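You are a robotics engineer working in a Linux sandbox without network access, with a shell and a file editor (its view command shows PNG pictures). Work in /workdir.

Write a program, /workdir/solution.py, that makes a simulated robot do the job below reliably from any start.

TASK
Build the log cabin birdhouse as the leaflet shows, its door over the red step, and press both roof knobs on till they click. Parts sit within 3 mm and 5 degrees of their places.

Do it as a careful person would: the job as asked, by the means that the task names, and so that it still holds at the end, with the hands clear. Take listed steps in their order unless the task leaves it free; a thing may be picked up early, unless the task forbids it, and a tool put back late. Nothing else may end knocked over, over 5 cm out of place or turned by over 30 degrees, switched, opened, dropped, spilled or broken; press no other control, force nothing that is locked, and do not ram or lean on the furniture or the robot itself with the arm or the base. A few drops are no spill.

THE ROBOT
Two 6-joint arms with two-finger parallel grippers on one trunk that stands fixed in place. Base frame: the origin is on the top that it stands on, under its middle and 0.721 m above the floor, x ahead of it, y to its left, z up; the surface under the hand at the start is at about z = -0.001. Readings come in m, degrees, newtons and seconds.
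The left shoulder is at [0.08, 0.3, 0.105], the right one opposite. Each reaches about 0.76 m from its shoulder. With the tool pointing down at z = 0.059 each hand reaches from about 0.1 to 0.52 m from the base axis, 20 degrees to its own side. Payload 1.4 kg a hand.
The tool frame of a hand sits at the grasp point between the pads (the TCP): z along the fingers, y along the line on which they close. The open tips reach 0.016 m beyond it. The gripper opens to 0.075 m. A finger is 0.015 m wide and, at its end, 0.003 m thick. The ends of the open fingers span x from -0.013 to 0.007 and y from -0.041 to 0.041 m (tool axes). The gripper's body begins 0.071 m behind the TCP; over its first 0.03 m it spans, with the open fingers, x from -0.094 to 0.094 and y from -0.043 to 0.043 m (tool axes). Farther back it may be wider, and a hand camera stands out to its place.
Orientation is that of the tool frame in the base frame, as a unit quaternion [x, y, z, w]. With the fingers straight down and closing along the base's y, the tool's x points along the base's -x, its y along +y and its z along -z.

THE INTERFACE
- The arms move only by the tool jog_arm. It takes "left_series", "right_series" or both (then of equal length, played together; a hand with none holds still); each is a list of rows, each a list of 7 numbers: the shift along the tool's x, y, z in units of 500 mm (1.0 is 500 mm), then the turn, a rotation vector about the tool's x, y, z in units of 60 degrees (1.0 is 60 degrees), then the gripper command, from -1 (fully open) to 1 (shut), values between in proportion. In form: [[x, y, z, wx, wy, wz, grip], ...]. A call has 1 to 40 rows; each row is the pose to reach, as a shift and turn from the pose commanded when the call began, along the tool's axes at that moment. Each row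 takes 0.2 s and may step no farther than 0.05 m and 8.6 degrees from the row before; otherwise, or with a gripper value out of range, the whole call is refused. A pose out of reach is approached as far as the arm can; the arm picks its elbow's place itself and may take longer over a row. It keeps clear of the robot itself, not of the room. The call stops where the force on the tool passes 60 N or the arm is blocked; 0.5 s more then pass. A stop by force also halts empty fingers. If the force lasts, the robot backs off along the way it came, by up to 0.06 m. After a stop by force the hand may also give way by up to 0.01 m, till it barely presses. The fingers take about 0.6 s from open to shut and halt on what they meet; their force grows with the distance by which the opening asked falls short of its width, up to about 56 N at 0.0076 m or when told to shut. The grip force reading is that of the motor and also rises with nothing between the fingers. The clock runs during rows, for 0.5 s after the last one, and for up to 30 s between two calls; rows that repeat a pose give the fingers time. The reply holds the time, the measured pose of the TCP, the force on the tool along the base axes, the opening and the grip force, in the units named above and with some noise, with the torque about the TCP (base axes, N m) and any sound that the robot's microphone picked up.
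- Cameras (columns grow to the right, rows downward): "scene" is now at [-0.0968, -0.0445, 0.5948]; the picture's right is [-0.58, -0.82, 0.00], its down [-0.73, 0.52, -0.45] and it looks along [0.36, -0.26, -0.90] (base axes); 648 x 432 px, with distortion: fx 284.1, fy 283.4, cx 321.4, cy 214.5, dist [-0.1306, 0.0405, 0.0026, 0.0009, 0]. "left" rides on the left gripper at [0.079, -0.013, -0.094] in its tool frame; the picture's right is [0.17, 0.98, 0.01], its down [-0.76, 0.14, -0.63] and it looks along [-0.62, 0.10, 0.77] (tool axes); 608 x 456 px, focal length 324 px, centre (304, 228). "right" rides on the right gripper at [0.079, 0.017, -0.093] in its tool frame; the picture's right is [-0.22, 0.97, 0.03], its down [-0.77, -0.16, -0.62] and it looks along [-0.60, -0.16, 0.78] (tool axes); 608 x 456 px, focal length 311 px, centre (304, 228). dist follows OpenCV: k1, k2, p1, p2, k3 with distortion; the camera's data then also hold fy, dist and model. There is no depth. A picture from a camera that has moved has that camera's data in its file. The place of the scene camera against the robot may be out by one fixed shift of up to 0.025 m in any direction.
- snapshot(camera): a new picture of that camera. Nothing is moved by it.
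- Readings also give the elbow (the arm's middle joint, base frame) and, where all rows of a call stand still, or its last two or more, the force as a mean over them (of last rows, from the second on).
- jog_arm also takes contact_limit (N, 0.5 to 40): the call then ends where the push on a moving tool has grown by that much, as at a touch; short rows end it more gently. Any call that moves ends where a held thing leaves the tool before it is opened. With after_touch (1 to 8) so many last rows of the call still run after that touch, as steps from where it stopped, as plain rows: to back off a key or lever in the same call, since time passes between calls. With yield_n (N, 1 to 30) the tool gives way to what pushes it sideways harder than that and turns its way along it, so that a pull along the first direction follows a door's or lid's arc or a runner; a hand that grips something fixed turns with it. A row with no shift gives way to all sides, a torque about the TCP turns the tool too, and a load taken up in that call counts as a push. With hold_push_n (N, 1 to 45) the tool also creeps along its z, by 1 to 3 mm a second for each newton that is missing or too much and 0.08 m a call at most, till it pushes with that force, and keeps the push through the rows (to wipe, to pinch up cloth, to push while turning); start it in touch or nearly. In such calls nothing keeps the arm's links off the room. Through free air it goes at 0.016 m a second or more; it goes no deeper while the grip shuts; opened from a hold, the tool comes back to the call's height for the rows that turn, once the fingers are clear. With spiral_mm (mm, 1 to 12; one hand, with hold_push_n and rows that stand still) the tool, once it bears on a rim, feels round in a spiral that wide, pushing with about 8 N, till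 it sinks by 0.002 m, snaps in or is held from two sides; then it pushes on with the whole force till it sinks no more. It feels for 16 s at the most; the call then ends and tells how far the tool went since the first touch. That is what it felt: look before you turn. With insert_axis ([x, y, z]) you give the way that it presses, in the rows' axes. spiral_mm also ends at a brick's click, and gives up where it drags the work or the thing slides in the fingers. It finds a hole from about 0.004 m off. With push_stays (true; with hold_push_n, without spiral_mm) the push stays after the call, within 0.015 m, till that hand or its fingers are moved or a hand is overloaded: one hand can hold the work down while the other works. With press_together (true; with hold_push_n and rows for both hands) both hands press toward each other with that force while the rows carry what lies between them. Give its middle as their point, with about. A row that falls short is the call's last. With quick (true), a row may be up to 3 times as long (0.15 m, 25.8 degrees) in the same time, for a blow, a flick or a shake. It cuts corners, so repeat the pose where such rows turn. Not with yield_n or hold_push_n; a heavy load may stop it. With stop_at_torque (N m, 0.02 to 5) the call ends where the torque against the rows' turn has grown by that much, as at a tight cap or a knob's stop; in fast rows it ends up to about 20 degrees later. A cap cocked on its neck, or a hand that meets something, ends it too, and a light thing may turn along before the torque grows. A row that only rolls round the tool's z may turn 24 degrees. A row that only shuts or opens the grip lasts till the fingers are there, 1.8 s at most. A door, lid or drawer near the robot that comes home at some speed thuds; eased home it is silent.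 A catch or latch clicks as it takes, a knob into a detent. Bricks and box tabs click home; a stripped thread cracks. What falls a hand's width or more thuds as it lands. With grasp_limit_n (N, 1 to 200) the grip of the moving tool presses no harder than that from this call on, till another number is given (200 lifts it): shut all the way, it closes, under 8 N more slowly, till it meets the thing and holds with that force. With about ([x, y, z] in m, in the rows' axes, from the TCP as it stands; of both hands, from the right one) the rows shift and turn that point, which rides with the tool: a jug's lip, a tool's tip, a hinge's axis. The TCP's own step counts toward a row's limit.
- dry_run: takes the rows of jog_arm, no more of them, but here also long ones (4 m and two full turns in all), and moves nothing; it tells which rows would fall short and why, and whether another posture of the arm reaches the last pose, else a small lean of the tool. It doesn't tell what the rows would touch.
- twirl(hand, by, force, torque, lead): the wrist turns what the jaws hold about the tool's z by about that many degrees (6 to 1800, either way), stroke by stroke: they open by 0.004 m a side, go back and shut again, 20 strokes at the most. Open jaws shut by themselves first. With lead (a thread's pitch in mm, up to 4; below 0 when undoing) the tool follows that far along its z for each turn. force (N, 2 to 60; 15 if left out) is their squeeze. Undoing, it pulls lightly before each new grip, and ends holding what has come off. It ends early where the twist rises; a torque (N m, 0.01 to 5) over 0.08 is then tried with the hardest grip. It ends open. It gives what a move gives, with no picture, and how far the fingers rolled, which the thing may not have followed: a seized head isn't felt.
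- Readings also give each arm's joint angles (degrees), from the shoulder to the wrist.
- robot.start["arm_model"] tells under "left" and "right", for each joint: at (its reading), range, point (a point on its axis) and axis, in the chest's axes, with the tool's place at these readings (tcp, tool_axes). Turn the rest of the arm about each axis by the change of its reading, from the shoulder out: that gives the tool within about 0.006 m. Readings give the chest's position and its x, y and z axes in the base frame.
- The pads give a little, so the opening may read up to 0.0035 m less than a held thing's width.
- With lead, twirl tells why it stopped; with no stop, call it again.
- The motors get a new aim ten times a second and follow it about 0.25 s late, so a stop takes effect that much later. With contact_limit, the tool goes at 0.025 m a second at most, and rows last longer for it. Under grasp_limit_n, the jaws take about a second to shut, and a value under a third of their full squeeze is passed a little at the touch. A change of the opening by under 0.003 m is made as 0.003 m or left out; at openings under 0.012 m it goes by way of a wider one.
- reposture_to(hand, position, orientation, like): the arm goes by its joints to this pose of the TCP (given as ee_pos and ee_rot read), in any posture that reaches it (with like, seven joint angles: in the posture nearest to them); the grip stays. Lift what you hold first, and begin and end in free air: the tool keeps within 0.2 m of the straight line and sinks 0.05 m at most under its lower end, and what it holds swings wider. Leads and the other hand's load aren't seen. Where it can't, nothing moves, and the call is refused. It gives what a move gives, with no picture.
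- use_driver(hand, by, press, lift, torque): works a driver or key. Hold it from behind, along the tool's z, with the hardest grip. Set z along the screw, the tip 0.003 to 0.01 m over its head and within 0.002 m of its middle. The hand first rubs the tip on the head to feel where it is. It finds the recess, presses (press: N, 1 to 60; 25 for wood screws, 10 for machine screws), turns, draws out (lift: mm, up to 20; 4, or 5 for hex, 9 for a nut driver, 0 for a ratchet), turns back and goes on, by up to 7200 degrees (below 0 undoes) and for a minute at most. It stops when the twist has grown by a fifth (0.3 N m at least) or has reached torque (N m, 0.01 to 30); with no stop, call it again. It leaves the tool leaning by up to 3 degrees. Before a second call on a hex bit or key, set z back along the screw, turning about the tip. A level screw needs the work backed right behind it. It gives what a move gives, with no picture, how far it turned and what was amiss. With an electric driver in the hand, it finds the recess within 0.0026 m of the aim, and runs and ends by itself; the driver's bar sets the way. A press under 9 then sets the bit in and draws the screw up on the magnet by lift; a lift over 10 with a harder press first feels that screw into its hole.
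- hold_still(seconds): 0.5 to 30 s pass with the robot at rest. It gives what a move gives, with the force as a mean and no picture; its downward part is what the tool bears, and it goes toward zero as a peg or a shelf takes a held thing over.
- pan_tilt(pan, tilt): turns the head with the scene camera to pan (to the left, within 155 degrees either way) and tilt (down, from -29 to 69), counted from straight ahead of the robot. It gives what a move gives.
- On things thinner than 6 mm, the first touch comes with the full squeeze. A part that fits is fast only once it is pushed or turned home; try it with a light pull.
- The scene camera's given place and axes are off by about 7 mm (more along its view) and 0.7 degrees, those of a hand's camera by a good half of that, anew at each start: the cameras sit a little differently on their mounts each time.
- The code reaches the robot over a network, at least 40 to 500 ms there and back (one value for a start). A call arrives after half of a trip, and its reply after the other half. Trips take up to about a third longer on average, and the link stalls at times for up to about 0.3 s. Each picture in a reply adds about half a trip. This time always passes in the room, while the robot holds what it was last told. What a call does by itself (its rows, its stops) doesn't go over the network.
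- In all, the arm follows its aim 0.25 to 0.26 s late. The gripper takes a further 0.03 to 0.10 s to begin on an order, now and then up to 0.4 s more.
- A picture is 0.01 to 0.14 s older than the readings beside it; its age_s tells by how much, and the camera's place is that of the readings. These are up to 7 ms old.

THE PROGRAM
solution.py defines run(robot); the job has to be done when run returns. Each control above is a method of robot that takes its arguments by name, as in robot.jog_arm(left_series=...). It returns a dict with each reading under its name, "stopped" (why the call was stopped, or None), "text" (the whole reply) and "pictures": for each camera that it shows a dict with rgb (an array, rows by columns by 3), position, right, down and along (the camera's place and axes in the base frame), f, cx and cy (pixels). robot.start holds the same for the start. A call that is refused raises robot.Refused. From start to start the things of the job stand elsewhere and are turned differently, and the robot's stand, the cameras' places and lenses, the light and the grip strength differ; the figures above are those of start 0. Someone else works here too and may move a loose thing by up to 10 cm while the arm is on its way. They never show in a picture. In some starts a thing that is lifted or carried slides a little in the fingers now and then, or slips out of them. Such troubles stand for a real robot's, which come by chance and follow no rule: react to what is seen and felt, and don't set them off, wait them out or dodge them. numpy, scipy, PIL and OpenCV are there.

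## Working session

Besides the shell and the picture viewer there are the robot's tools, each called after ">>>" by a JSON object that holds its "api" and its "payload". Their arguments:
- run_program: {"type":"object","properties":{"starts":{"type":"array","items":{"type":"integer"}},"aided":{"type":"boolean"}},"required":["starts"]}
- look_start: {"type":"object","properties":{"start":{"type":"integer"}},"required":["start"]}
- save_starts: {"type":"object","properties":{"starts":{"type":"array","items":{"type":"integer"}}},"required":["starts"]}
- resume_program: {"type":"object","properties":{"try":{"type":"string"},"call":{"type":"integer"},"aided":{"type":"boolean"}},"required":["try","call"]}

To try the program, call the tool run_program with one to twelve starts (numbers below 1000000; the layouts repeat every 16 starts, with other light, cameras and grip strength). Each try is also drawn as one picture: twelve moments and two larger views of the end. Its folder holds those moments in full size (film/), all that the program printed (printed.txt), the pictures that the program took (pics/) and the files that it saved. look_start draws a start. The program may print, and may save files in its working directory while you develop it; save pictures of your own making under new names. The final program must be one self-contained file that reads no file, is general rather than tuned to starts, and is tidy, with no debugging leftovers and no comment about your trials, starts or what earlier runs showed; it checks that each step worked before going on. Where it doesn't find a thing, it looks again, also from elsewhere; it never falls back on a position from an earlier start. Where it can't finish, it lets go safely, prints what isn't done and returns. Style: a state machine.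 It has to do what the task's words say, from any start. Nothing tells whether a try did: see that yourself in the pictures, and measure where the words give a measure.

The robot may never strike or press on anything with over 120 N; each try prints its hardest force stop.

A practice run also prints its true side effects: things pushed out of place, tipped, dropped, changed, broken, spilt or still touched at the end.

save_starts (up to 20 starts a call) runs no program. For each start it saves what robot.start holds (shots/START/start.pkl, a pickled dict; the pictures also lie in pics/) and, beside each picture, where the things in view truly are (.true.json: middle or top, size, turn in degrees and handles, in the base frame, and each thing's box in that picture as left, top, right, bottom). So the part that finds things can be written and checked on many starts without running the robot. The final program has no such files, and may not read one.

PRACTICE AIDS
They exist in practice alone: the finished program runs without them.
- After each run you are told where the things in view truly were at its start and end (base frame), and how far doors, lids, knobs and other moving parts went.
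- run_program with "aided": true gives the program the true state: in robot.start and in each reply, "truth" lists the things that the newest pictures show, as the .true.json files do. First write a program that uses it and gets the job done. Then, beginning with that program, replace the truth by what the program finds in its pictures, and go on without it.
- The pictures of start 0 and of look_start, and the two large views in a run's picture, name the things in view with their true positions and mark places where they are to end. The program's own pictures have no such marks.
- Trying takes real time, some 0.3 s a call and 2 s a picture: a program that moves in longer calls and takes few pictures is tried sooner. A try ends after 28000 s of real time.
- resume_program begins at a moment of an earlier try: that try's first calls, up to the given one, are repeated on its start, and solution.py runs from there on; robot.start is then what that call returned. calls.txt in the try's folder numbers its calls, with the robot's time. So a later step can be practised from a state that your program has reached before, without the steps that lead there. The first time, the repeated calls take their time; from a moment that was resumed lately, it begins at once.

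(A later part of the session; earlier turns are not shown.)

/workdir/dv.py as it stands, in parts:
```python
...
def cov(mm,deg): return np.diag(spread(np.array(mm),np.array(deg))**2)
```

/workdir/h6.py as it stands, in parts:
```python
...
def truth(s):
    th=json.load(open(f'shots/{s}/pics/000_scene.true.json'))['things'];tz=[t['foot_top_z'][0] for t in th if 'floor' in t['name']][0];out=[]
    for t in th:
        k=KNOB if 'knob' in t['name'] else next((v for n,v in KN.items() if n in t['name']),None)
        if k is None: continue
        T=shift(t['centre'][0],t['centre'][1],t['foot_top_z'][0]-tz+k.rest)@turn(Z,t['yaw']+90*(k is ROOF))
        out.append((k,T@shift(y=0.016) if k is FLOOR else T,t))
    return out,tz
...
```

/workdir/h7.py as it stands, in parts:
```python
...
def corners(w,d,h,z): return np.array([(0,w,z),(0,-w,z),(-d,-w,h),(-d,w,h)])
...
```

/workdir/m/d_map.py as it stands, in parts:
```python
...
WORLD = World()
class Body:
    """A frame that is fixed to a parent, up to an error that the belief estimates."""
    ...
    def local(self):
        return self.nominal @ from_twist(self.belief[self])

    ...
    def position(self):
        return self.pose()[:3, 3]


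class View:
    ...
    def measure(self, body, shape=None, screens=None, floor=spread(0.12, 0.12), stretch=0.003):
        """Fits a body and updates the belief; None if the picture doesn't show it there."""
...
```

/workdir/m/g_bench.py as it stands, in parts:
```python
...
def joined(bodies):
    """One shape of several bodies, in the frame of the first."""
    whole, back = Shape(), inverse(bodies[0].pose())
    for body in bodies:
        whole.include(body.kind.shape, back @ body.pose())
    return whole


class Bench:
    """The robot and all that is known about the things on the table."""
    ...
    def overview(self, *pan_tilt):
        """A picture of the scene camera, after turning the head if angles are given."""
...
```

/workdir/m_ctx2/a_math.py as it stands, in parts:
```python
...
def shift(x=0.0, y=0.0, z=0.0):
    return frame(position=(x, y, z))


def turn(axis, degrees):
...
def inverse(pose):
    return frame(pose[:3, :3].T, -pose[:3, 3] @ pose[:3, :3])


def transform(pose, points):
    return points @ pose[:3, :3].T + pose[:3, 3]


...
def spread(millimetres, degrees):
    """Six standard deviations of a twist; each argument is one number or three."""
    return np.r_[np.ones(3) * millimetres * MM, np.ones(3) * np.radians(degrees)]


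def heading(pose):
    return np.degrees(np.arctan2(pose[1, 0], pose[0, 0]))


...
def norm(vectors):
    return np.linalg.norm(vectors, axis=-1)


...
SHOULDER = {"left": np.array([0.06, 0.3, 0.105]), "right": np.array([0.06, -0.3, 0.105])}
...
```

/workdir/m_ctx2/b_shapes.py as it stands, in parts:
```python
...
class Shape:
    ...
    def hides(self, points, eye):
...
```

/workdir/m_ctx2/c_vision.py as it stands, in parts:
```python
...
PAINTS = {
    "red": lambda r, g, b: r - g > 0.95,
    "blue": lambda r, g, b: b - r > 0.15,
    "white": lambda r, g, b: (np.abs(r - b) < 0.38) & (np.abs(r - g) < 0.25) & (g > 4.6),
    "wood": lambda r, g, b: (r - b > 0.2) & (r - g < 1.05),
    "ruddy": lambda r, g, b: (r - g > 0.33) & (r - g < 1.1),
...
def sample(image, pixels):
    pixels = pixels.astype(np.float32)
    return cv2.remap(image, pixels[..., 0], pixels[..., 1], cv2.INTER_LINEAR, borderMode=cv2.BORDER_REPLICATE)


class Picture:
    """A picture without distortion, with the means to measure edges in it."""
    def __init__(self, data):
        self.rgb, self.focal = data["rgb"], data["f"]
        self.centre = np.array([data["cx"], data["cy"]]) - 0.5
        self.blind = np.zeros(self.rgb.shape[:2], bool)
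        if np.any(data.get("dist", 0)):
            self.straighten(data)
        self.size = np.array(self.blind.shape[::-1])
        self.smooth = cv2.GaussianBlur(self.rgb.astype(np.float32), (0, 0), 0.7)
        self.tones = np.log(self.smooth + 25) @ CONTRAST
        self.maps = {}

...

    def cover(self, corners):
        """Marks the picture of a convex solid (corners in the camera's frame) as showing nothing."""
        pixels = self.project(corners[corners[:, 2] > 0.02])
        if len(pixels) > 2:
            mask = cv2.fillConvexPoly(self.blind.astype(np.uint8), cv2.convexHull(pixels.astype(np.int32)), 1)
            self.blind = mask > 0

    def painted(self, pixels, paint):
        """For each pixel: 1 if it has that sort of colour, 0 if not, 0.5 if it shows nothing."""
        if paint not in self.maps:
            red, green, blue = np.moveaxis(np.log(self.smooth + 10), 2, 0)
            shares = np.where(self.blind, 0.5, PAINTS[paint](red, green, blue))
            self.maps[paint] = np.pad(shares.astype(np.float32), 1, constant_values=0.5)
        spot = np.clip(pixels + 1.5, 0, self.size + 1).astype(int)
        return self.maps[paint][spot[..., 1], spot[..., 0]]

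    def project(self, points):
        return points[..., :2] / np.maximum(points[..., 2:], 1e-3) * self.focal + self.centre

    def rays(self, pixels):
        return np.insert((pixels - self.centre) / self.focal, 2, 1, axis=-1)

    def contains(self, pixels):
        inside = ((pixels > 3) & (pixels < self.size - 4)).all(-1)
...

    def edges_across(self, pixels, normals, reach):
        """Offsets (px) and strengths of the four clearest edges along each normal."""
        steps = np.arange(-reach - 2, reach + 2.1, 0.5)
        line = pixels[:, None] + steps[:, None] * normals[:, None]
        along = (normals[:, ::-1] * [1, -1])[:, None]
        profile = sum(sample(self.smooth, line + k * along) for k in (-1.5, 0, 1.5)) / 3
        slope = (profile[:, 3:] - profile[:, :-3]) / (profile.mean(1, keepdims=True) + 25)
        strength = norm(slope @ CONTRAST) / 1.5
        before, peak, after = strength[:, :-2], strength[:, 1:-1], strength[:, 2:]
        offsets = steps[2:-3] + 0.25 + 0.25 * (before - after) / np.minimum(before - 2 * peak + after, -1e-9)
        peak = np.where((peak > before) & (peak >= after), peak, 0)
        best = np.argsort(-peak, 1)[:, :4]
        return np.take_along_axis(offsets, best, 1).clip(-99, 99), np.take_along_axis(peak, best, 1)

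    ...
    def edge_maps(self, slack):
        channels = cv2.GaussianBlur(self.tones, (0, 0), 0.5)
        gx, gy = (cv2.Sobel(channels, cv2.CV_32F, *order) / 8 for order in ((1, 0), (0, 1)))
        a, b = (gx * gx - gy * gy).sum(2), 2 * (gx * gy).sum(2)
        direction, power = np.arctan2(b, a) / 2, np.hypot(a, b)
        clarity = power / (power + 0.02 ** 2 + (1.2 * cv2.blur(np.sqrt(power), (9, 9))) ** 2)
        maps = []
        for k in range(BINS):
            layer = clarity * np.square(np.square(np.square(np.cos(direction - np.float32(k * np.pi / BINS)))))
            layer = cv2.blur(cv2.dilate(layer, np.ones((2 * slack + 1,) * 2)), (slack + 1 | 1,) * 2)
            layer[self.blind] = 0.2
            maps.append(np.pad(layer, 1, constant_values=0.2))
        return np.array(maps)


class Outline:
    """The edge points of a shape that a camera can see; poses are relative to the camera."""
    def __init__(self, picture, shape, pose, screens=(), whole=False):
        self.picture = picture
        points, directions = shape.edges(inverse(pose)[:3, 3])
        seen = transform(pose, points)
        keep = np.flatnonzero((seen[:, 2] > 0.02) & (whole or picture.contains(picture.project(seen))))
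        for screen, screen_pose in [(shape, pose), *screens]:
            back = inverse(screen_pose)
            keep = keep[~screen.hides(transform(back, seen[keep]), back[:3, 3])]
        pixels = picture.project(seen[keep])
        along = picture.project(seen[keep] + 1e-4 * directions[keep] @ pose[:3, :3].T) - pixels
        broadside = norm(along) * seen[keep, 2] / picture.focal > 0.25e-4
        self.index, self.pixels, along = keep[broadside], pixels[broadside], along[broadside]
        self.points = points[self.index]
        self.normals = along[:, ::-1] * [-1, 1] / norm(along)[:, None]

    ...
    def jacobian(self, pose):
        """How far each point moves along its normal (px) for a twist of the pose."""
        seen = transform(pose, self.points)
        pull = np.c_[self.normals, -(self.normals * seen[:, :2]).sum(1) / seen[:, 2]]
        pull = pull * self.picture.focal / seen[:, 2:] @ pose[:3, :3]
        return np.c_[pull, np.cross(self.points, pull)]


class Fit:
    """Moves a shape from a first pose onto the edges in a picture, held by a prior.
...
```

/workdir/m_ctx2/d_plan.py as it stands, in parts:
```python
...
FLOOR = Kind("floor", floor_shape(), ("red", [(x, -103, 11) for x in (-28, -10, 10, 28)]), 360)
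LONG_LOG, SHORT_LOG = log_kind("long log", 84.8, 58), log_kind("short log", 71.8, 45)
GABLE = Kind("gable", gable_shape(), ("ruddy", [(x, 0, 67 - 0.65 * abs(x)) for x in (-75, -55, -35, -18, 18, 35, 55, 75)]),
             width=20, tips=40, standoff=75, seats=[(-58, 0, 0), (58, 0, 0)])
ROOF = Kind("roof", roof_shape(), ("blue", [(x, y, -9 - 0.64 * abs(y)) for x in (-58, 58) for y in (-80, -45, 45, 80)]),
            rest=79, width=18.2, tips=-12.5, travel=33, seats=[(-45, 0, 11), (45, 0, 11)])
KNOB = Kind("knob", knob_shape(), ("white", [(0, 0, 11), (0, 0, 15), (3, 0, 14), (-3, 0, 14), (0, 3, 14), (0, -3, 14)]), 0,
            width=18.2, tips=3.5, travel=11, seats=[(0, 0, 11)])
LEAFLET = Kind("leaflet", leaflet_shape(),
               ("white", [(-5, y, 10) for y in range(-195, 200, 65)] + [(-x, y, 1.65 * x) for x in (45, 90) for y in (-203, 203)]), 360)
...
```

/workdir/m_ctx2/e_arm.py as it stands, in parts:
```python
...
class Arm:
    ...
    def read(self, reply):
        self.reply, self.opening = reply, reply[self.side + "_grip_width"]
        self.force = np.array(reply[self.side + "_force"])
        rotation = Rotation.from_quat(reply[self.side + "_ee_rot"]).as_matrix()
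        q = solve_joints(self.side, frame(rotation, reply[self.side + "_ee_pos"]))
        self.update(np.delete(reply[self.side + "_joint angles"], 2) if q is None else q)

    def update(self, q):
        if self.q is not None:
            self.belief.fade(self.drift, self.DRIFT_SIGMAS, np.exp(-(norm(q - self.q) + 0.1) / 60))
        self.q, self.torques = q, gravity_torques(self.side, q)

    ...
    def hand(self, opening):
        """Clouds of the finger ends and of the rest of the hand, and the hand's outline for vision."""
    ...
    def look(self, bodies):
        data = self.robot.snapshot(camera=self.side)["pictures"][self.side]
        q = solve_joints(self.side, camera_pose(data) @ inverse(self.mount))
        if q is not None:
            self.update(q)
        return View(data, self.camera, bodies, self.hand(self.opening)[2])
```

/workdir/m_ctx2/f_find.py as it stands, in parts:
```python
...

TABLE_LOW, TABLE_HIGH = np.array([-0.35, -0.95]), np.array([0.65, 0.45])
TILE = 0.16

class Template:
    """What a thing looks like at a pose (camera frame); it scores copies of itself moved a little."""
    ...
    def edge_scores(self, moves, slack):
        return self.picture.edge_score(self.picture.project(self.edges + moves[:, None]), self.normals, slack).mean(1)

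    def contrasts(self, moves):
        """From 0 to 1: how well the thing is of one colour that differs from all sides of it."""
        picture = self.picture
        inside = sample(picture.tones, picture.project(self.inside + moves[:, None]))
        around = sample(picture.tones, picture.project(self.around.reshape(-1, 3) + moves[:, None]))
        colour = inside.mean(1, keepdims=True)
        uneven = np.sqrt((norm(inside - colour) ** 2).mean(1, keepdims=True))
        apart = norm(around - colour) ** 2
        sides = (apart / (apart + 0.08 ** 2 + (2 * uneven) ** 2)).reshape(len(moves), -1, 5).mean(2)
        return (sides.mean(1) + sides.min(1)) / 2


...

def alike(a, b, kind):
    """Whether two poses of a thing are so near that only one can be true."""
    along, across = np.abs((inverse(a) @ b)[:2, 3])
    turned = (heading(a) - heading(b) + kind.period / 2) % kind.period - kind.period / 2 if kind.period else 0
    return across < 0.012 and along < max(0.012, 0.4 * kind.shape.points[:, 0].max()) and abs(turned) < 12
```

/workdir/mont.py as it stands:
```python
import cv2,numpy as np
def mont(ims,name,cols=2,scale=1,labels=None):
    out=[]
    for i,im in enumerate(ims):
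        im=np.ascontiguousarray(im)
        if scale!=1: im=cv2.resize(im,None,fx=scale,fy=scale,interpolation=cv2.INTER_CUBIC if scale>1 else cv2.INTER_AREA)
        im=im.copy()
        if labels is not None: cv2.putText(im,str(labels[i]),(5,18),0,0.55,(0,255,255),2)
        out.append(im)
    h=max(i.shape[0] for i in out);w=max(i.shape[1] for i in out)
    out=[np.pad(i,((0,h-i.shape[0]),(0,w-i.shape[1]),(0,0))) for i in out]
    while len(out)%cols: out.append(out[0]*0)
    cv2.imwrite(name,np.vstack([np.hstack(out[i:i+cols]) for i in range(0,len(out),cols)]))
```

View /workdir/v/a.png

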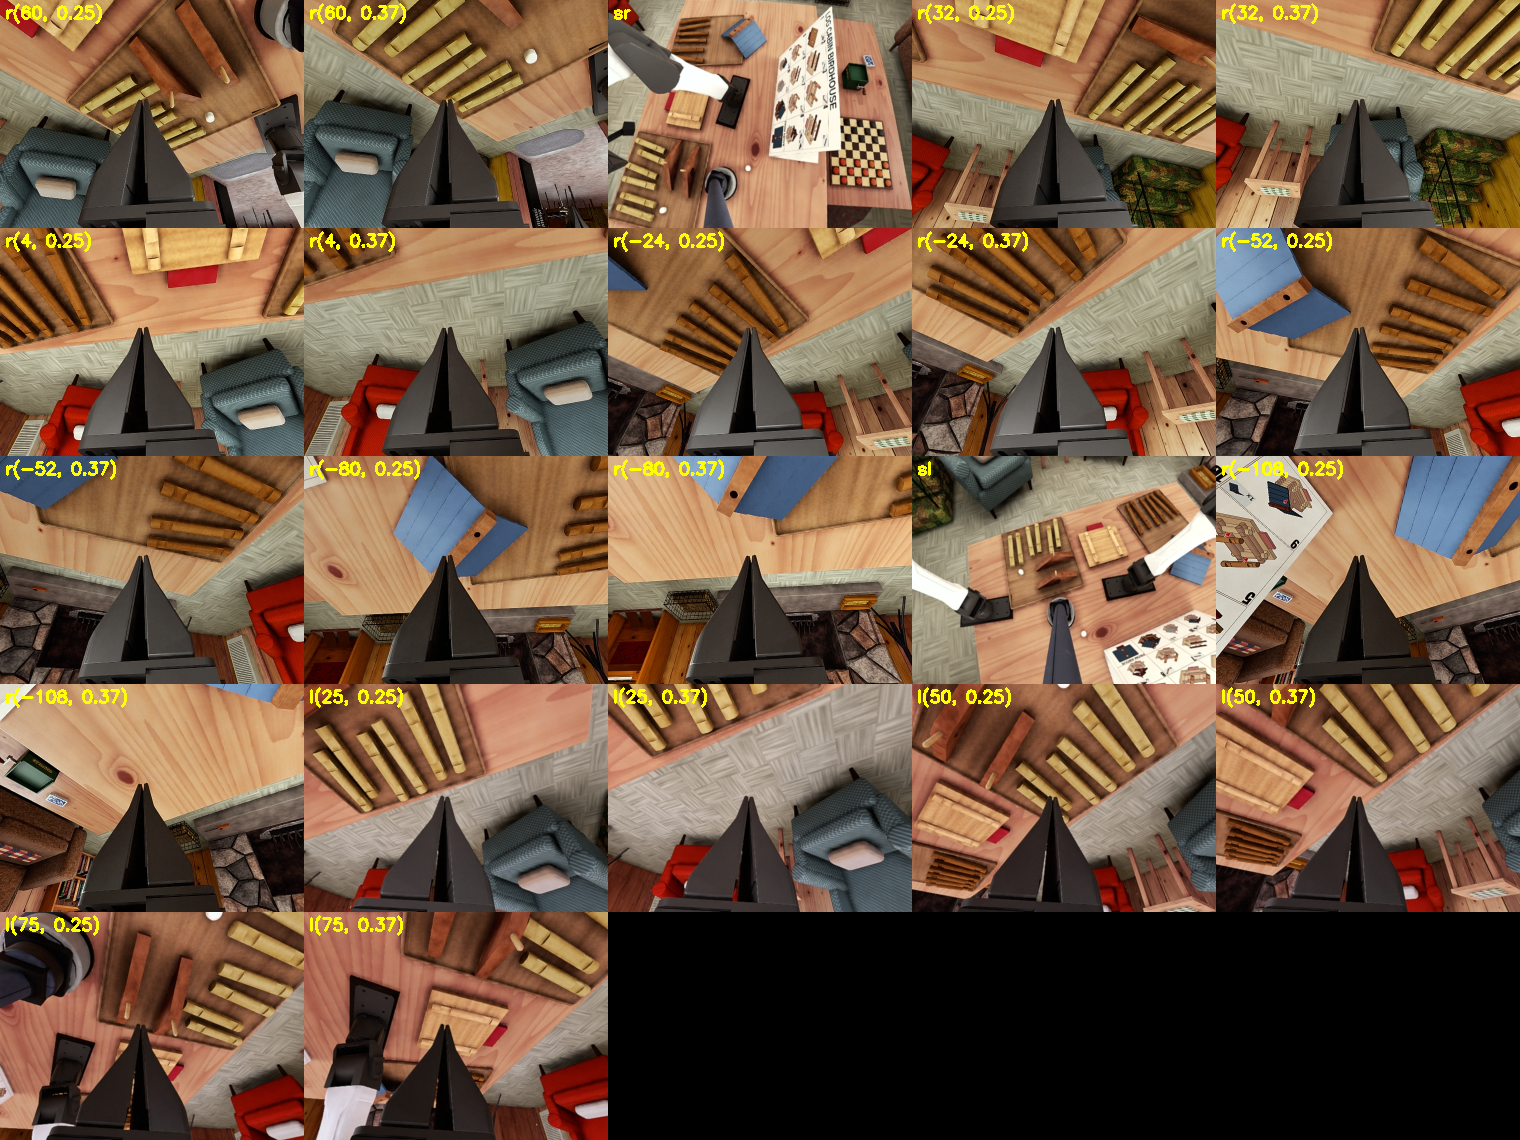

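```bash
cd /workdir && python - <<'E'
p='/workdir/m/c_vision.py';s=open(p).read()
a=s.index('    def cover(self');b=s.index('    def project(self')
s=s[:a]+'''    def cover(self, corners):
        """Marks the picture of a convex solid (corners in the camera's frame) as showing nothing."""
        pixels = self.project(corners[corners[:, 2] > 0.02])
        if len(pixels) > 2:
            hull = cv2.convexHull(pixels.round().astype(np.int32))
            self.blind = cv2.fillConvexPoly(self.blind.astype(np.uint8), hull, 1) > 0

    def cells(self, pixels):
        """Flat indices of pixels; those outside fall on the picture's blind border."""
        column, row = (np.clip(pixels[..., i] + 0.5, 0, self.size[i] - 1).astype(np.int32) for i in (0, 1))
        return row * self.size[0] + column

    def contains(self, pixels):
        return ~self.blind.take(self.cells(pixels))

    def painted(self, pixels, paint):
        """For each pixel: 1 if it has that sort of colour, 0 if not, 0.4 if it shows nothing."""
        if paint not in self.maps:
            self.maps[paint] = PAINTS[paint](*np.moveaxis(np.log(self.smooth + 10), 2, 0))
        cells = self.cells(pixels)
        return np.where(self.blind.take(cells), 0.4, self.maps[paint].take(cells))

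'''+s[b:]
a=s.index('    def rays(self');b=s.index('    def edges_across')
s=s[:a]+s[b:]
s=s.replace('''        spot = np.clip(pixels + 1.5, 0, self.size + 1).astype(int)
        return self.maps[slack][direction, spot[..., 1], spot[..., 0]]''','''        cells = self.cells(pixels)
        return np.where(self.blind.take(cells), 0.3, self.maps[slack].take(direction * self.blind.size + cells))''')
s=s.replace('''            layer = cv2.blur(cv2.dilate(layer, np.ones((2 * slack + 1,) * 2)), (slack + 1 | 1,) * 2)
            layer[self.blind] = 0.2
            maps.append(np.pad(layer, 1, constant_values=0.2))
''','''            maps.append(cv2.blur(cv2.dilate(layer, np.ones((2 * slack + 1,) * 2)), (slack + 1 | 1,) * 2))
''')
s=s.replace('''        self.size = np.array(self.blind.shape[::-1])
''','''        self.blind = np.pad(self.blind[4:-4, 4:-4], 4, constant_values=True)
        self.size = np.array(self.blind.shape[::-1])
''')
s=s.replace('''        return points[..., :2] / np.maximum(points[..., 2:], 1e-3) * self.focal + self.centre''','''        return points[..., :2] * (self.focal / np.maximum(points[..., 2:], 1e-3)) + self.centre''')
s=s.replace('''        keep = np.flatnonzero((seen[:, 2] > 0.02) & (whole or picture.contains(picture.project(seen))))
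        for screen, screen_pose in [(shape, pose), *screens]:
''','''        keep = np.flatnonzero(~shape.hides(points, inverse(pose)[:3, 3]))
        total = len(keep)
        keep = keep[(seen[keep, 2] > 0.02) & (whole or picture.contains(picture.project(seen[keep])))]
        for screen, screen_pose in screens:
''')
s=s.replace('''        pixels = picture.project(seen[keep])
        along =''','''        self.share, pixels = len(keep) / max(total, 1), picture.project(seen[keep])
        along =''')
open(p,'w').write(s)

p='/workdir/m/f_find.py';s=open(p).read()
a=s.index('    def contrasts');b=s.index('def alike')
s=s[:a]+'''    def paint(self, moves):
        return self.picture.painted(self.picture.project(self.inside + moves[:, None]), self.kind.paint).mean(1)

    def contrasts(self, moves):
        """From 0 to 1: how well the thing is of one colour that differs from all sides of it."""
        picture = self.picture
        inside, around = (picture.project(points + moves[:, None]) for points in (self.inside, self.around.reshape(-1, 3)))
        shown = picture.contains(inside) + 1e-6
        shown /= shown.sum(1, keepdims=True)
        tones = sample(picture.tones, inside)
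        colour = (tones * shown[..., None]).sum(1, keepdims=True)
        uneven = (norm(tones - colour) ** 2 * shown).sum(1, keepdims=True)
        apart = norm(sample(picture.tones, around) - colour) ** 2
        sides = np.where(picture.contains(around), apart / (apart + 0.08 ** 2 + 4 * uneven), 0.4)
        sides = sides.reshape(len(moves), -1, 5).mean(2)
        return (sides.mean(1) + sides.min(1)) / 2


def propose(view, kind, ground, centre, reach, most):
    """World poses, best first, at which a thing that lies flat near the centre would match the picture."""
    picture, back = view.picture, inverse(view.camera.pose())
    radius = norm(kind.shape.points[:, :2]).max()
    step = np.clip(radius / 17, 0.002, 0.008)
    steps = np.arange(-TILE / 2, TILE / 2, step)
    offsets = np.array([(x, y, 0) for x in steps for y in steps], np.float32)
    moves = offsets @ back[:3, :3].T.astype(np.float32)
    yaws = np.arange(0, kind.period, np.degrees(0.9 * step / radius)) if kind.period else [0]
    tiles = np.arange(-np.ceil(reach / TILE), np.ceil(reach / TILE) + 1) * TILE
    found = []
    for x, y in itertools.product(centre[0] + tiles, centre[1] + tiles):
        middle = shift(x, y, ground + kind.rest)
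        places = middle[:3, 3] + offsets
        shown = np.flatnonzero(picture.contains(picture.project(transform(back, places))) & in_reach(places, kind)
                               & (norm(places[:, :2] - centre[:2]) < reach))
        slack = max(1, round(0.55 * step * picture.focal / norm((back @ middle)[:3, 3])))
        for yaw in yaws if len(shown) else ():
            pose = back @ middle @ turn(Z, yaw)
            spots = transform(pose, kind.painted).astype(np.float32)
            paint = picture.painted(picture.project(spots + moves[shown, None]), kind.paint).mean(1)
            likely, paint = shown[paint > 0.6], paint[paint > 0.6]
            if len(likely) == 0:
                continue
            origin = moves[likely[norm(moves[likely] - moves[likely].mean(0)).argmin()]]
            template = Template(picture, kind, shift(*origin) @ pose)
            scores = template.edge_scores(moves[likely] - origin, slack) + 0.2 * (paint - 1)
            best = np.argsort(-scores)[:120]
            likely, scores = likely[best], scores[best]
            if kind.plain:
                scores = (scores + template.contrasts(moves[likely] - origin)) / 2
            found += [(scores[i], *places[likely[i]], yaw) for i in np.argsort(-scores)[:12] if scores[i] > 0.4]
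    proposals = []
    for _, *position, yaw in sorted(found, reverse=True)[:1500]:
        pose = shift(*position) @ turn(Z, yaw)
        if len(proposals) < most and not any(alike(pose, other, kind) for other in proposals):
            proposals.append(pose)
    return proposals


def in_reach(places, kind):
    """Which places are worth searching: those that the arms can get at or run into."""
    right, left = (norm(places[..., :2] - SHOULDER[side][:2]) for side in ("right", "left"))
    return right < 0.33 if kind is LEAFLET else (right < 0.66) | (left < 0.5)


'''+s[b:]
s=s.replace('TABLE_LOW, TABLE_HIGH = np.array([-0.35, -0.95]), np.array([0.65, 0.45])\n','')
s+='''

class Sighting:
    """A thing of some kind fitted to a view near a proposed pose, and how well it matches (merit)."""

    def __init__(self, view, kind, pose, covariance, screens):
        self.kind, self.merit, self.parts = kind, 0.0, (0, 0, 0, 0)
        pose = inverse(view.camera.pose()) @ pose
        self.fit = Fit(view.picture, kind.shape, pose, pose, covariance, screens, 9)
        self.pose = view.camera.pose() @ self.fit.pose
        if self.fit.count:
            template, here = Template(view.picture, kind, self.fit.pose), np.zeros((1, 3))
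            colour = template.contrasts(here)[0] if kind.plain else template.paint(here)[0]
            self.parts = (self.fit.score, colour, self.fit.outline.share, template.paint(here)[0])
            self.merit = 0.6 * self.fit.score + 0.4 * colour - 0.5 * max(0, 0.8 - self.fit.outline.share)
'''
open(p,'w').write(s)
E
cat > h10.py <<'E'
# offline: calibrate on truth, then list sightings with true/false labels
__name__='x';exec(open('h6.py').read())
def load(s):
    r=pickle.load(open(f'shots/{s}/start.pkl','rb'));L=pickle.load(open(f'runs/010_start{s}/log.pkl','rb'))
    class R:
        start=r
        def snapshot(camera): return {'pictures':{camera:R.data}}
        def pan_tilt(**k): pass
    b=Bench(R)
    def view(e):
        R.data=dict(e['data'],rgb=cv2.imdecode(e['data']['png'],1)[:,:,::-1].copy())
        for a,q,o in zip(b.arms,e['q'],e['opening']): a.update(q);a.opening=o
        return b.overview(0,0) if e['cam']=='scene' else b.look(b.right if e['cam']=='right' else b.left)
    return b,L,view,r
def cover_hand(v):
    if v.hand:
        for h in v.hand.hulls: v.picture.cover(transform(inverse(v.camera.local()),h.points))
if sys.argv[0]=='h10.py':
  out=[]
  for s in map(int,sys.argv[1:]):
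    b,L,view,r=load(s);tr,tz=truth(s);t0=time.time()
    L=[e for e in L if e['cam']=='scene' or e['tag'][1]==.25]
    b.things+=[Body(b.belief,WORLD,T,spread(.7,[.2,.2,.5] if k is not ROOF else 1.5),k) for k,T,_ in tr]
    for e in L:
        v=view(e);cover_hand(v);sh=[x for x in b.things if Outline(v.picture,x.kind.shape,inverse(v.camera.pose())@x.pose()).share>.3 and x.kind is not KNOB]
        if sh:
            v.GOOD_SCORE=.45;f=v.measure(sh[0],joined(sh),[],spread(1,.4))
            if not f: print('noreg',s,e['cam'],e['tag'])
    for e in L:
        v=view(e);cover_hand(v);back=inverse(v.camera.pose());blind=v.picture.blind
        for k in (FLOOR,ROOF,LEAFLET,GABLE,SHORT_LOG,LONG_LOG,KNOB):
            if e['cam']=='scene' and k in(SHORT_LOG,LONG_LOG) or e['cam']!='scene' and k is LEAFLET: continue
            v.picture.blind=blind
            if k in(SHORT_LOG,LONG_LOG,KNOB):
                for x in b.things:
                    if x.kind in(FLOOR,ROOF,GABLE):
                        for h in x.kind.shape.hulls: v.picture.cover(transform(back@x.pose(),h.points))
            t=time.time();ps=propose(v,k,.004,v.camera.position(),.9 if e['cam']=='scene' else .42,8 if 'log' in k.name else 3);t=time.time()-t
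            for i,P in enumerate(ps):
                g=Sighting(v,k,P,cov([5,5,3],[1,1,3]),[])
                ok=[j for j,(kk,T,_) in enumerate(tr) if kk is k and norm(T[:3,3]-g.pose[:3,3])<.009 and (k is KNOB or abs((heading(T)-heading(g.pose)+k.period/2)%k.period-k.period/2)<5)]
                out.append(dict(s=s,cam=e['cam'],tag=e['tag'],kind=k.name,ok=ok[0] if ok else -1,merit=g.merit,parts=g.parts,pose=g.pose,t=t,i=i,n=g.fit.count))
    print(s,'%.0fs'%(time.time()-t0),flush=True)
  pickle.dump(out,open('v/sight%s.pkl'%sys.argv[1],'wb'))
E
export OMP_NUM_THREADS=1 OPENBLAS_NUM_THREADS=1; rm -f v/sight*; (python h10.py 16 17 18 19 20 21 & python h10.py 22 24 25 27 29 30; wait) 2>&1 | tail -30
```

```text
22 83s
16 93s
24 90s
17 85s
25 87s
18 90s
19 73s
27 98s
20 96s
29 97s
21 67s
30 93s
```

```bash
cd /workdir && cat > h11.py <<'E'
__name__='x';exec(open('h6.py').read())
O=sum((pickle.load(open(f,'rb')) for f in glob.glob('v/sight*.pkl')),[])
for cam in('scene','hand'):
  for kn in('floor','roof','leaflet','gable','short log','long log','knob'):
    o=[x for x in O if x['kind']==kn and (x['cam']=='scene')==(cam=='scene')]
    if not o: continue
    best={}
    for s in {x['s'] for x in O}:
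        for j,(k,_,_) in enumerate(truth(s)[0]):
            if k.name==kn: best[s,j]=max([x['merit'] for x in o if x['s']==s and x['ok']==j]+[0])
    f=sorted([x for x in o if x['ok']<0],key=lambda x:-x['merit'])
    print(cam,kn,'t %.1f'%np.mean([x['t'] for x in o]),'true worst',[(k[0],int(v*100)) for k,v in sorted(best.items(),key=lambda kv:kv[1])[:5]],'med',int(np.median(list(best.values()) or [0])*100))
    if kn in('knob','leaflet'):
        for s in sorted({x['s'] for x in O}):
            g=[]
            for x in f:
                if x['s']==s and x['merit']>.62 and not any(norm(x['pose'][:2,3]-y['pose'][:2,3])<.02 for y in g): g.append(x)
            print('   ',s,['%d@%d,%d'%(x['merit']*100,*x['pose'][:2,3]*1000)+('/%d'%heading(x['pose']))*(kn=='leaflet') for x in g][:4])
    else: print('    false',['%d%s%s %d %s'%(x['s'],x['cam'][0],x['tag'][0],x['merit']*100,(np.array(x['parts'])*100).astype(int)) for x in f[:5]])
E
python h11.py | tr -d "'"
```

```text
scene floor t 1.0 true worst [(20, 69), (17, 74), (18, 86), (24, 86), (29, 86)] med 87
    false [25sl 82 [ 70 100 100 100], 21sl 81 [ 69 100 100 100], 19sl 81 [ 68 100 100 100], 29sl 80 [ 66 100 100 100], 30sl 78 [ 64 100 100 100]]
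scene roof t 0.5 true worst [(19, 0), (30, 69), (21, 74), (16, 78), (22, 81)] med 83
    false [30sl 62 [ 53  75 100  75], 21sr 52 [ 45  62 100  62]]
scene leaflet t 1.0 true worst [] med 0
    16 [90@-126,-256/-3, 71@-150,-252/3]
    17 [89@-155,-255/-23, 77@-199,-357/-23]
    18 [89@-61,-312/-19, 70@-242,-247/160, 69@-89,-303/-19, 64@-98,-419/-20]
    19 [86@-46,-302/-4]
    20 [90@-90,-264/-30, 68@-196,-342/-31, 67@-122,-277/-29]
    21 [87@-50,-281/12, 62@-164,-375/-168]
    22 [86@-91,-300/3, 64@-84,-405/3]
    24 [87@-115,-337/7]
    25 [91@-101,-344/-9]
    27 [88@-76,-218/-1, 75@-120,-271/-2, 68@-202,-249/179]
    29 [90@-67,-292/-15, 62@-104,-290/-15]
    30 [87@-38,-310/16, 67@-171,-345/-163]
scene gable t 4.9 true worst [(25, 0), (27, 69), (24, 73), (17, 74), (24, 75)] med 80
    false [16sr 65 [ 56  79 100 100], 16sr 65 [ 59  74 100 100], 16sl 64 [ 58  74 100 100], 22sl 62 [ 61  64 100 100], 25sr 62 [ 71  49 100 100]]
scene knob t 0.3 true worst [(19, 0), (19, 84)] med 42
    16 [84@268,91, 79@21,83]
    17 [82@311,-92, 81@388,-104, 69@276,-311]
    18 [82@297,157, 81@250,118, 63@-176,-138, 63@-580,-169]
    19 [76@-241,-737, 69@-512,-252, 68@-482,-222]
    20 [82@393,-84, 82@96,-155]
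    21 [80@299,177, 78@105,121, 74@342,169, 67@353,29]
    22 [80@225,189, 78@20,129, 71@-577,-164, 64@-527,-304]
    24 [81@184,146, 80@-76,-72, 64@-182,-509]
    25 [87@145,-5, 84@254,99, 75@-576,-214]
    27 [84@275,152, 82@132,109, 62@-541,-229]
    29 [85@195,-38, 82@389,72, 72@-266,-364, 65@-193,-124]
    30 [82@227,169, 79@-26,121, 62@-263,-510]
hand floor t 0.3 true worst [(16, 0), (19, 0), (25, 0), (17, 69), (27, 79)] med 83
    false [29r-24 87 [ 78 100  85 100], 30r32 80 [ 72 100  73 100], 22l50 78 [ 64 100  91 100], 29r32 78 [ 64 100 100 100], 30r-108 76 [ 68 100  70 100]]
hand roof t 0.2 true worst [(17, 0), (19, 0), (29, 0), (25, 80), (21, 80)] med 85
    false [29r-52 90 [ 84 100  98 100], 27r-80 85 [81 92 90 92], 29r-108 84 [79 92 95 92], 29r-80 80 [82 77 93 77], 24r-80 74 [ 64 100  71 100]]
hand gable t 1.2 true worst [(22, 0), (25, 58), (25, 60), (29, 65), (24, 72)] med 77
    false [19r-52 70 [ 66  77 100 100], 29r-52 70 [ 65  77 100 100], 29r-52 68 [ 65  72 100 100], 20r4 67 [ 64  71  98 100], 29l50 67 [ 61  76 100 100]]
hand short log t 2.6 true worst [(22, 64), (22, 70), (19, 70), (16, 70), (17, 71)] med 80
    false [19r-52 80 [ 77  84 100 100], 27r-24 80 [ 76  86 100 100], 29r-24 79 [ 78  81 100 100], 19r-24 79 [ 76  83 100 100], 30r4 78 [ 76  81 100 100]]
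hand long log t 2.3 true worst [(16, 0), (17, 0), (17, 0), (17, 0), (17, 0)] med 75
    false [29r-24 83 [ 82  85 100 100], 17r-108 82 [ 83  81 100 100], 29r-24 79 [ 77  82 100 100], 19r-52 79 [ 82  74 100 100], 29r-24 79 [ 82  74 100 100]]
hand knob t 0.1 true worst [(19, 80), (19, 84)] med 82
    16 [85@266,93, 67@183,-870, 62@33,-34, 62@34,-870]
    17 [83@306,-95, 82@379,-109, 72@373,-182, 67@428,-100]
    18 [84@296,156, 81@248,122, 67@74,-876, 66@-36,-873]
    19 [75@470,-537, 74@507,0, 74@450,-681, 69@462,-591]
    20 [89@95,-155, 86@395,-81]
    21 [83@102,125, 78@295,176, 73@465,72, 71@351,124]
    22 [77@224,195, 64@443,83]
    24 [83@179,145, 62@420,-7]
    25 [87@145,-9, 83@252,96]
    27 [86@271,151, 85@136,105, 63@529,114]
    29 [86@197,-28, 84@386,71, 72@-375,-467]
    30 [78@221,171, 63@221,-847, 63@426,148]
```

```bash
cd /workdir && cat > t3.py <<'E'
import pickle,cv2,sys
from mont import *
ims=[]
for s,tag in((16,-52),(17,-80),(19,-24),(29,-24),(22,60),(25,60)):
    L=pickle.load(open(f'runs/010_start{s}/log.pkl','rb'))
    ims+=[cv2.imdecode(e['data']['png'],1)[:330,40:560] for e in L if e['cam']=='right' and e['tag']==(tag,.25)]
mont(ims,'v/a.png',3)
E
python t3.py
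```

```text
(no output)
```

View /workdir/v/a.png

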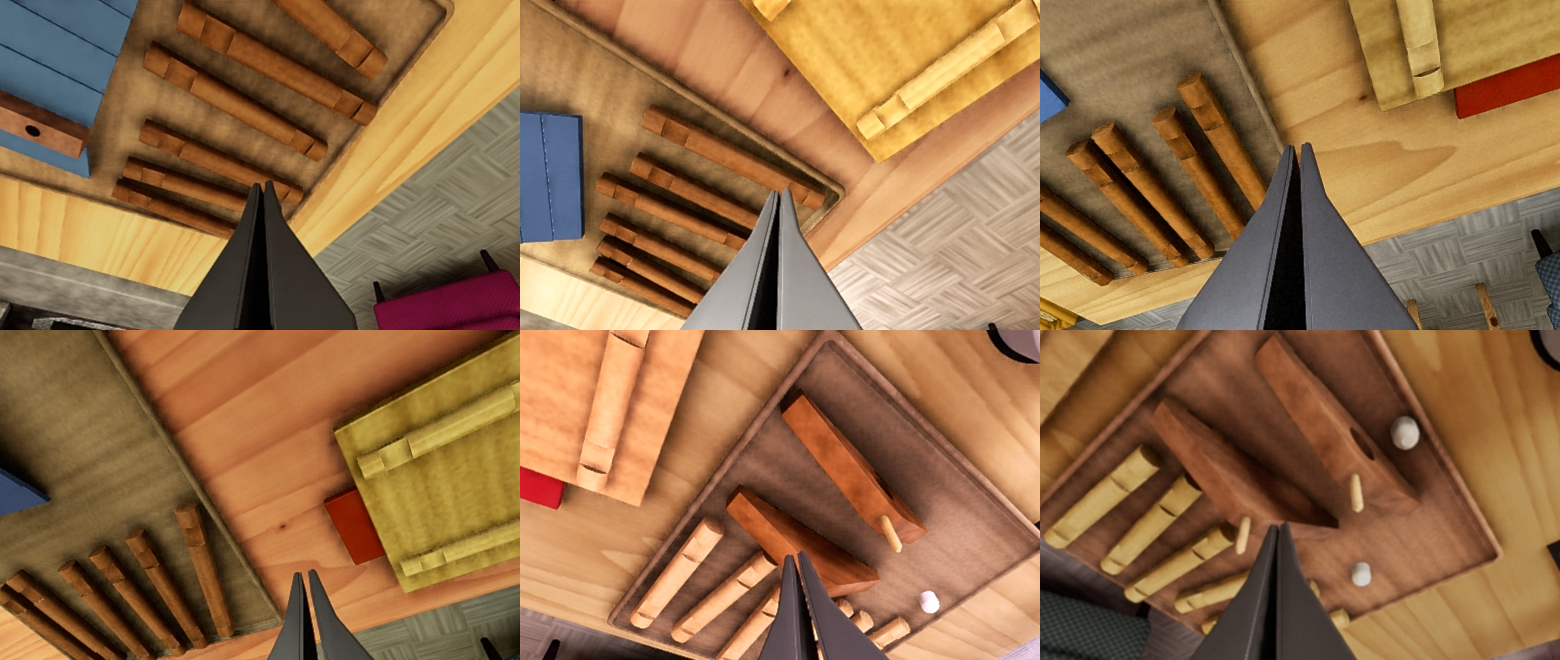

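```bash
cd /workdir && cat >> h10.py <<'E'
E
python - <<'E'
s=open('/workdir/h10.py').read()
old=s[s.index("    for e in L:\n        v=view(e);cover_hand(v);sh="):s.index("    for e in L:\n        v=view(e);cover_hand(v);back")]
new='''    todo=list(L);done=0
    for ps in range(4):
      for e in sorted(list(todo),key=lambda e:abs(e['tag'][0]-25) if e['cam']!='scene' else -1):
        v=view(e);cover_hand(v);sh=[x for x in b.things if Outline(v.picture,x.kind.shape,inverse(v.camera.pose())@x.pose()).share>.3 and x.kind is not KNOB]
        if sh:
            v.GOOD_SCORE=.66-.04*ps;f=v.measure(sh[0],joined(sh),[],spread(1,.4))
            if f:
                todo.remove(e) if 0 else todo.__setitem__(slice(None),[t for t in todo if t is not e]);v.GOOD_SCORE=.66
                for x in sh: v.measure(x,floor=spread(.4,.3))
    print(s,'unreg',[(e['cam'][0],e['tag'][0]) for e in todo],b.belief[b.right.model][:6],flush=True)
    L=[e for e in L if not any(e is t for t in todo) and e['cam']!='scene']
'''
open('/workdir/h10.py','w').write(s.replace(old,new))
E
export OMP_NUM_THREADS=1 OPENBLAS_NUM_THREADS=1; rm -f v/sight*; (python h10.py 16 17 18 19 20 21 & python h10.py 22 24 25 27 29 30; wait) 2>&1 | grep unreg | tr -d "'"; python h11.py | tr -d "'" | grep -v '^    [0-9]'
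```

```text
22 unreg [(r, -108)] [ 0.23 -0.83  1.07 -0.03  0.15  0.53]
16 unreg [] [ 0.44  0.01  0.23 -0.7  -0.54  0.51]
24 unreg [] [ 1.29  0.57  0.21  0.19  1.78 -2.67]
17 unreg [] [ 1.52  0.52 -1.2   2.5   0.96  2.28]
25 unreg [] [ 0.97  0.93  0.19 -0.6   0.67  0.38]
18 unreg [] [ 1.87  0.49  0.28  1.06  1.39 -0.02]
27 unreg [(r, -108)] [-0.48 -0.97  0.98 -2.9  -2.86 -1.12]
19 unreg [] [ 0.51  1.49 -0.46  0.19 -0.68 -3.48]
29 unreg [(r, -52), (r, -80), (r, -108)] [-1.17  0.77  1.11  2.11  2.    1.  ]
20 unreg [] [-0.82  0.35 -0.98  0.18 -1.27  2.08]
30 unreg [(r, -108)] [ 2.09  0.24 -0.23  0.29  3.21 -2.07]
21 unreg [(r, -108)] [ 0.53  1.33 -0.38  1.28 -1.23 -1.97]
hand floor t 0.3 true worst [(16, 0), (19, 0), (25, 0), (17, 68), (27, 79)] med 83
    false [29r-24 87 [ 79 100  85 100], 29r4 87 [ 79 100  87 100], 30r32 80 [ 72 100  74 100], 22l50 78 [ 64 100  91 100], 29r32 78 [ 64 100 100 100]]
hand roof t 0.2 true worst [(17, 0), (19, 0), (29, 0), (25, 80), (21, 80)] med 85
    false [24r-80 73 [ 64 100  70 100], 17r-108 69 [79 55 91 55], 21r60 68 [69 67 87 67], 18r-108 63 [ 39 100  94 100], 27r-52 63 [43 92 92 92]]
hand gable t 1.2 true worst [(22, 55), (24, 56), (25, 58), (25, 59), (29, 66)] med 77
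    false [19r-52 71 [ 66  78 100 100], 19r60 71 [ 64  81 100 100], 20l50 66 [ 63  69 100 100], 24r-52 65 [ 56  79 100 100], 21l50 64 [ 54  80 100 100]]
hand short log t 2.6 true worst [(16, 0), (22, 64), (22, 69), (17, 71), (24, 72)] med 80
    false [29r4 81 [ 79  85 100 100], 27r-24 79 [ 75  85 100 100], 29r-24 79 [ 76  83 100 100], 27r60 79 [ 76  84  99 100], 29r4 79 [ 83  73 100 100]]
hand long log t 2.3 true worst [(16, 0), (17, 0), (17, 0), (17, 0), (21, 0)] med 75
    false [29r-24 83 [ 81  85 100 100], 29r-24 81 [ 82  79 100 100], 29r-24 81 [ 71  96 100 100], 19r-52 79 [ 82  74 100 100], 29r-24 79 [ 82  74 100 100]]
hand knob t 0.1 true worst [(19, 81), (19, 84)] med 83
```

```bash
cd /workdir && cat > h12.py <<'E'
__name__='x';exec(open('h10.py').read())
O=sum((pickle.load(open(f,'rb')) for f in glob.glob('v/sight*.pkl')),[])
for kn in('gable','long log','short log'):
  for s in sorted({x['s'] for x in O}):
    row=[]
    for j,(k,_,_) in enumerate(truth(s)[0]):
        if k.name==kn:
            x=max([x for x in O if x['s']==s and x['ok']==j],key=lambda x:x['parts'][0],default=None)
            row.append('--' if not x else '%d/%d/%d'%tuple(np.array(x['parts'][:3])*100))
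    f=sorted([x for x in O if x['s']==s and x['kind']==kn and x['ok']<0],key=lambda x:-x['parts'][0])[:2]
    print(kn[:2],s,*row,'| F',*['%d/%d/%d'%tuple(np.array(x['parts'][:3])*100) for x in f])
E
python h12.py
```

```text
ga 16 85/52/43 84/82/100 | F 57/57/100 56/32/84
ga 17 84/50/69 79/52/63 | F 64/56/67 61/43/100
ga 18 82/53/97 79/64/93 | F 69/50/88 68/51/80
ga 19 83/52/50 82/92/100 | F 66/78/100 65/54/56
ga 20 83/84/100 84/56/74 | F 67/48/72 65/45/100
ga 21 84/36/93 82/91/100 | F 62/60/50 60/54/51
ga 22 65/41/100 84/45/69 | F 63/53/72 60/39/100
ga 24 80/19/95 80/78/100 | F 70/52/62 66/55/83
ga 25 80/25/100 73/39/100 | F 74/44/100 61/56/100
ga 27 84/85/100 84/54/72 | F 66/58/100 57/30/74
ga 29 81/54/59 77/56/69 | F 62/44/100 60/61/100
ga 30 82/57/81 83/47/100 | F 68/42/100 67/44/75
lo 16 80/77/100 84/79/100 82/58/79 84/59/100 84/57/79 -- | F 83/56/56 82/58/65
lo 17 -- -- -- 64/49/91 66/52/65 83/61/100 | F 84/53/49 84/55/50
lo 18 80/57/100 83/61/100 82/50/76 66/54/100 80/64/100 82/53/87 | F 84/58/66 83/56/49
lo 19 78/54/78 82/53/59 68/64/100 84/71/89 | F 83/70/100 82/51/77
lo 20 83/69/100 84/66/100 68/71/100 85/76/100 84/74/100 85/57/93 | F 84/56/56 82/50/53
lo 21 76/56/79 82/74/100 82/55/100 -- 84/67/96 84/82/100 | F 84/58/60 78/36/99
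lo 22 83/74/100 84/81/100 63/83/100 84/59/78 84/78/100 82/55/77 | F 82/58/55 81/56/64
lo 24 82/64/86 84/67/78 83/72/100 83/67/100 83/77/92 84/78/100 | F 79/56/64 79/71/100
lo 25 75/61/100 81/76/100 82/53/75 83/52/59 80/78/100 80/54/49 | F 82/55/49 79/55/63
lo 27 76/69/100 83/51/56 82/79/100 83/63/100 83/77/100 82/65/100 | F 84/56/58 82/53/66
lo 29 -- -- -- 66/43/100 57/81/96 -- | F 83/71/100 82/79/100
lo 30 80/67/100 81/52/98 83/66/86 85/70/100 84/75/100 83/52/70 | F 81/56/57 80/51/100
sh 16 -- 84/57/100 83/58/100 80/74/100 81/52/100 79/73/100 | F 81/55/84 78/56/100
sh 17 79/59/96 83/53/66 84/54/46 79/77/100 81/54/83 80/49/100 | F 83/55/57 75/33/97
sh 18 84/88/100 83/77/100 84/80/100 82/71/100 82/62/100 80/81/100 | F 82/63/66 79/40/94
sh 19 82/85/100 84/44/86 83/60/76 83/59/95 83/62/100 79/44/100 | F 78/55/77 77/42/100
sh 20 85/85/100 85/80/100 85/85/100 84/79/100 83/84/100 81/65/100 | F 82/53/56 79/63/100
sh 21 83/80/98 83/80/100 84/75/100 83/63/85 81/79/100 79/81/100 | F 79/41/100 77/55/96
sh 22 82/84/100 84/82/100 82/77/100 80/63/94 81/39/100 79/58/74 | F 81/48/51 80/67/100
sh 24 84/77/100 84/84/100 82/87/100 83/79/100 82/74/100 80/59/82 | F 83/47/55 79/64/100
sh 25 81/79/100 82/57/59 82/87/100 83/88/100 81/72/100 76/85/100 | F 77/45/43 72/66/100
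sh 27 83/77/100 83/59/87 83/66/89 84/57/63 82/59/100 78/69/100 | F 83/54/60 82/47/52
sh 29 81/93/100 76/88/100 81/66/84 76/85/100 79/67/94 77/93/100 | F 83/73/100 79/85/100
sh 30 82/81/100 83/87/100 83/71/100 84/83/100 81/76/100 81/84/100 | F 80/70/100 79/54/64
```

```bash
cd /workdir && sed -i "s/pose=g.pose,t=t/pose=g.pose,rel=g.fit.pose,blind=np.packbits(v.picture.blind),t=t/" h10.py && export OMP_NUM_THREADS=1 OPENBLAS_NUM_THREADS=1; rm -f v/sight*; (python h10.py 16 17 18 19 20 21 & python h10.py 22 24 25 27 30; wait) >/dev/null 2>&1
cat > h13.py <<'E'
__name__='x';exec(open('h10.py').read())
O=sum((pickle.load(open(f,'rb')) for f in glob.glob('v/sight*.pkl')),[])
KK={k.name:k for k in(GABLE,SHORT_LOG,LONG_LOG,KNOB,FLOOR,ROOF)};R=[]
for s in sorted({x['s'] for x in O}):
    L=pickle.load(open(f'runs/010_start{s}/log.pkl','rb'));tr=truth(s)[0]
    for e in L:
        o=[x for x in O if x['s']==s and x['cam']==e['cam'] and x['tag']==e['tag'] and x['n']]
        if not o: continue
        pic=Picture(dict(e['data'],rgb=cv2.imdecode(e['data']['png'],1)[:,:,::-1].copy()))
        for x in o:
            pic.blind=np.unpackbits(x.pop('blind')).reshape(pic.blind.shape)>0;k=KK[x['kind']]
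            ol=Outline(pic,k.shape,x['rel'])
            if len(ol)<12: continue
            off,st=pic.edges_across(ol.pixels,ol.normals,3)
            near=min([(norm(T[:2,3]-x['pose'][:2,3]),kk.name,np.abs((inverse(T)@x['pose'])[:2,3])) for kk,T,_ in tr],key=lambda t:t[0])
            R.append(dict(x,off=off,st=st,P=ol.points,J=ol.jacobian(x['rel']),near=near,dist=norm(x['rel'][:3,3])))
pickle.dump(R,open('v/stats.pkl','wb'))
E
python h13.py; cat > h14.py <<'E'
import pickle,numpy as np
R=pickle.load(open('v/stats.pkl','rb'))
def stat(x,c,sig,mode):
    w=(x['st']**2/(x['st']**2+c*c)*np.exp(-x['off']**2/2/sig**2)).max(1);J=x['J'];P=x['P']
    if mode=='mean': return w.mean()
    J2=J[:,:2]**2;J2=J2/(J2.sum(1,keepdims=True)+1e-9)
    g=[J2[:,0]*(P[:,0]>0),J2[:,0]*(P[:,0]<0),J2[:,1]*(P[:,1]>0),J2[:,1]*(P[:,1]<0)]
    v=np.array([(w*a).sum()/(a.sum()+2) for a in g])
    if mode=='min': return v.min()
    if mode=='mix': return (v.min()+v.mean())/2
    if mode=='mixc': return ((v.min()+v.mean())/2*2+x['parts'][1])/3
    if mode=='meanc': return (w.mean()*2+x['parts'][1])/3
if __name__=='__main__':
 for kn in('gable','short log','long log'):
  o=[x for x in R if x['kind']==kn and x['parts'][2]>.75]
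  T=[x for x in o if x['ok']>=0];F=[x for x in o if x['ok']<0 and not(x['near'][1]==kn and x['near'][0]<.03)]
  for mode in('mean','min','mix','mixc','meanc'):
    row=[]
    for c,sig in((.03,.8),(.06,.8),(.1,.8),(.06,.5),(.06,1.3)):
        best={}
        for x in T: best[x['s'],x['ok']]=max(best.get((x['s'],x['ok']),0),stat(x,c,sig,mode))
        t=np.array(list(best.values()));f=np.sort([stat(x,c,sig,mode) for x in F])
        row.append('t%d/%d f%d/%d %d%%'%(*np.percentile(t,[10,50])*100,f[-1]*100,f[-5]*100,100*(t>f[-3]).mean()))
    print(kn[:2],mode,len(t),*row,sep=' | ')
E
python h14.py
```

```text
ga | mean | 22 | t65/82 f58/53 95% | t54/72 f51/48 90% | t42/59 f46/41 86% | t45/66 f47/40 90% | t61/76 f56/55 90%
ga | min | 22 | t54/67 f36/33 95% | t39/58 f27/25 95% | t25/48 f20/18 95% | t35/50 f20/16 95% | t42/63 f37/34 90%
ga | mix | 22 | t57/71 f41/38 95% | t42/62 f33/28 95% | t29/51 f25/23 95% | t37/54 f24/22 95% | t46/67 f42/38 95%
ga | mixc | 22 | t50/71 f51/43 95% | t41/64 f42/38 90% | t32/57 f37/33 86% | t37/60 f39/33 90% | t44/68 f46/43 86%
ga | meanc | 22 | t55/77 f59/53 86% | t49/70 f53/50 86% | t43/61 f50/44 81% | t43/67 f51/44 86% | t55/73 f56/54 86%
sh | mean | 65 | t77/83 f78/76 86% | t68/73 f69/66 92% | t57/62 f58/55 95% | t60/66 f63/59 90% | t72/78 f73/71 90%
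sh | min | 65 | t59/69 f43/40 100% | t44/57 f31/29 100% | t31/44 f26/20 100% | t38/51 f27/22 100% | t48/61 f41/36 100%
sh | mix | 65 | t65/74 f55/54 100% | t53/63 f45/43 100% | t41/50 f37/33 100% | t48/56 f38/35 100% | t56/67 f51/50 100%
sh | mixc | 65 | t65/74 f60/59 100% | t58/67 f53/52 100% | t50/59 f48/46 93% | t52/63 f49/47 100% | t61/69 f58/57 95%
sh | meanc | 65 | t72/80 f75/73 83% | t66/74 f69/67 78% | t59/67 f62/60 81% | t61/69 f65/61 80% | t70/77 f73/70 80%
lo | mean | 58 | t69/81 f82/79 56% | t57/71 f73/71 44% | t43/58 f63/61 22% | t48/63 f67/63 39% | t64/76 f79/76 39%
lo | min | 58 | t47/68 f69/61 56% | t34/54 f56/53 46% | t24/40 f43/41 37% | t27/46 f50/41 60% | t42/60 f65/60 41%
lo | mix | 58 | t56/71 f74/66 70% | t43/60 f62/56 51% | t30/46 f50/46 43% | t35/52 f56/46 68% | t49/64 f68/64 36%
lo | mixc | 58 | t58/71 f74/65 65% | t51/63 f66/58 53% | t42/54 f57/52 50% | t46/58 f62/52 60% | t55/67 f69/66 43%
lo | meanc | 58 | t66/76 f80/73 70% | t59/70 f73/67 60% | t50/62 f64/60 51% | t53/65 f69/61 58% | t63/73 f76/71 56%
```

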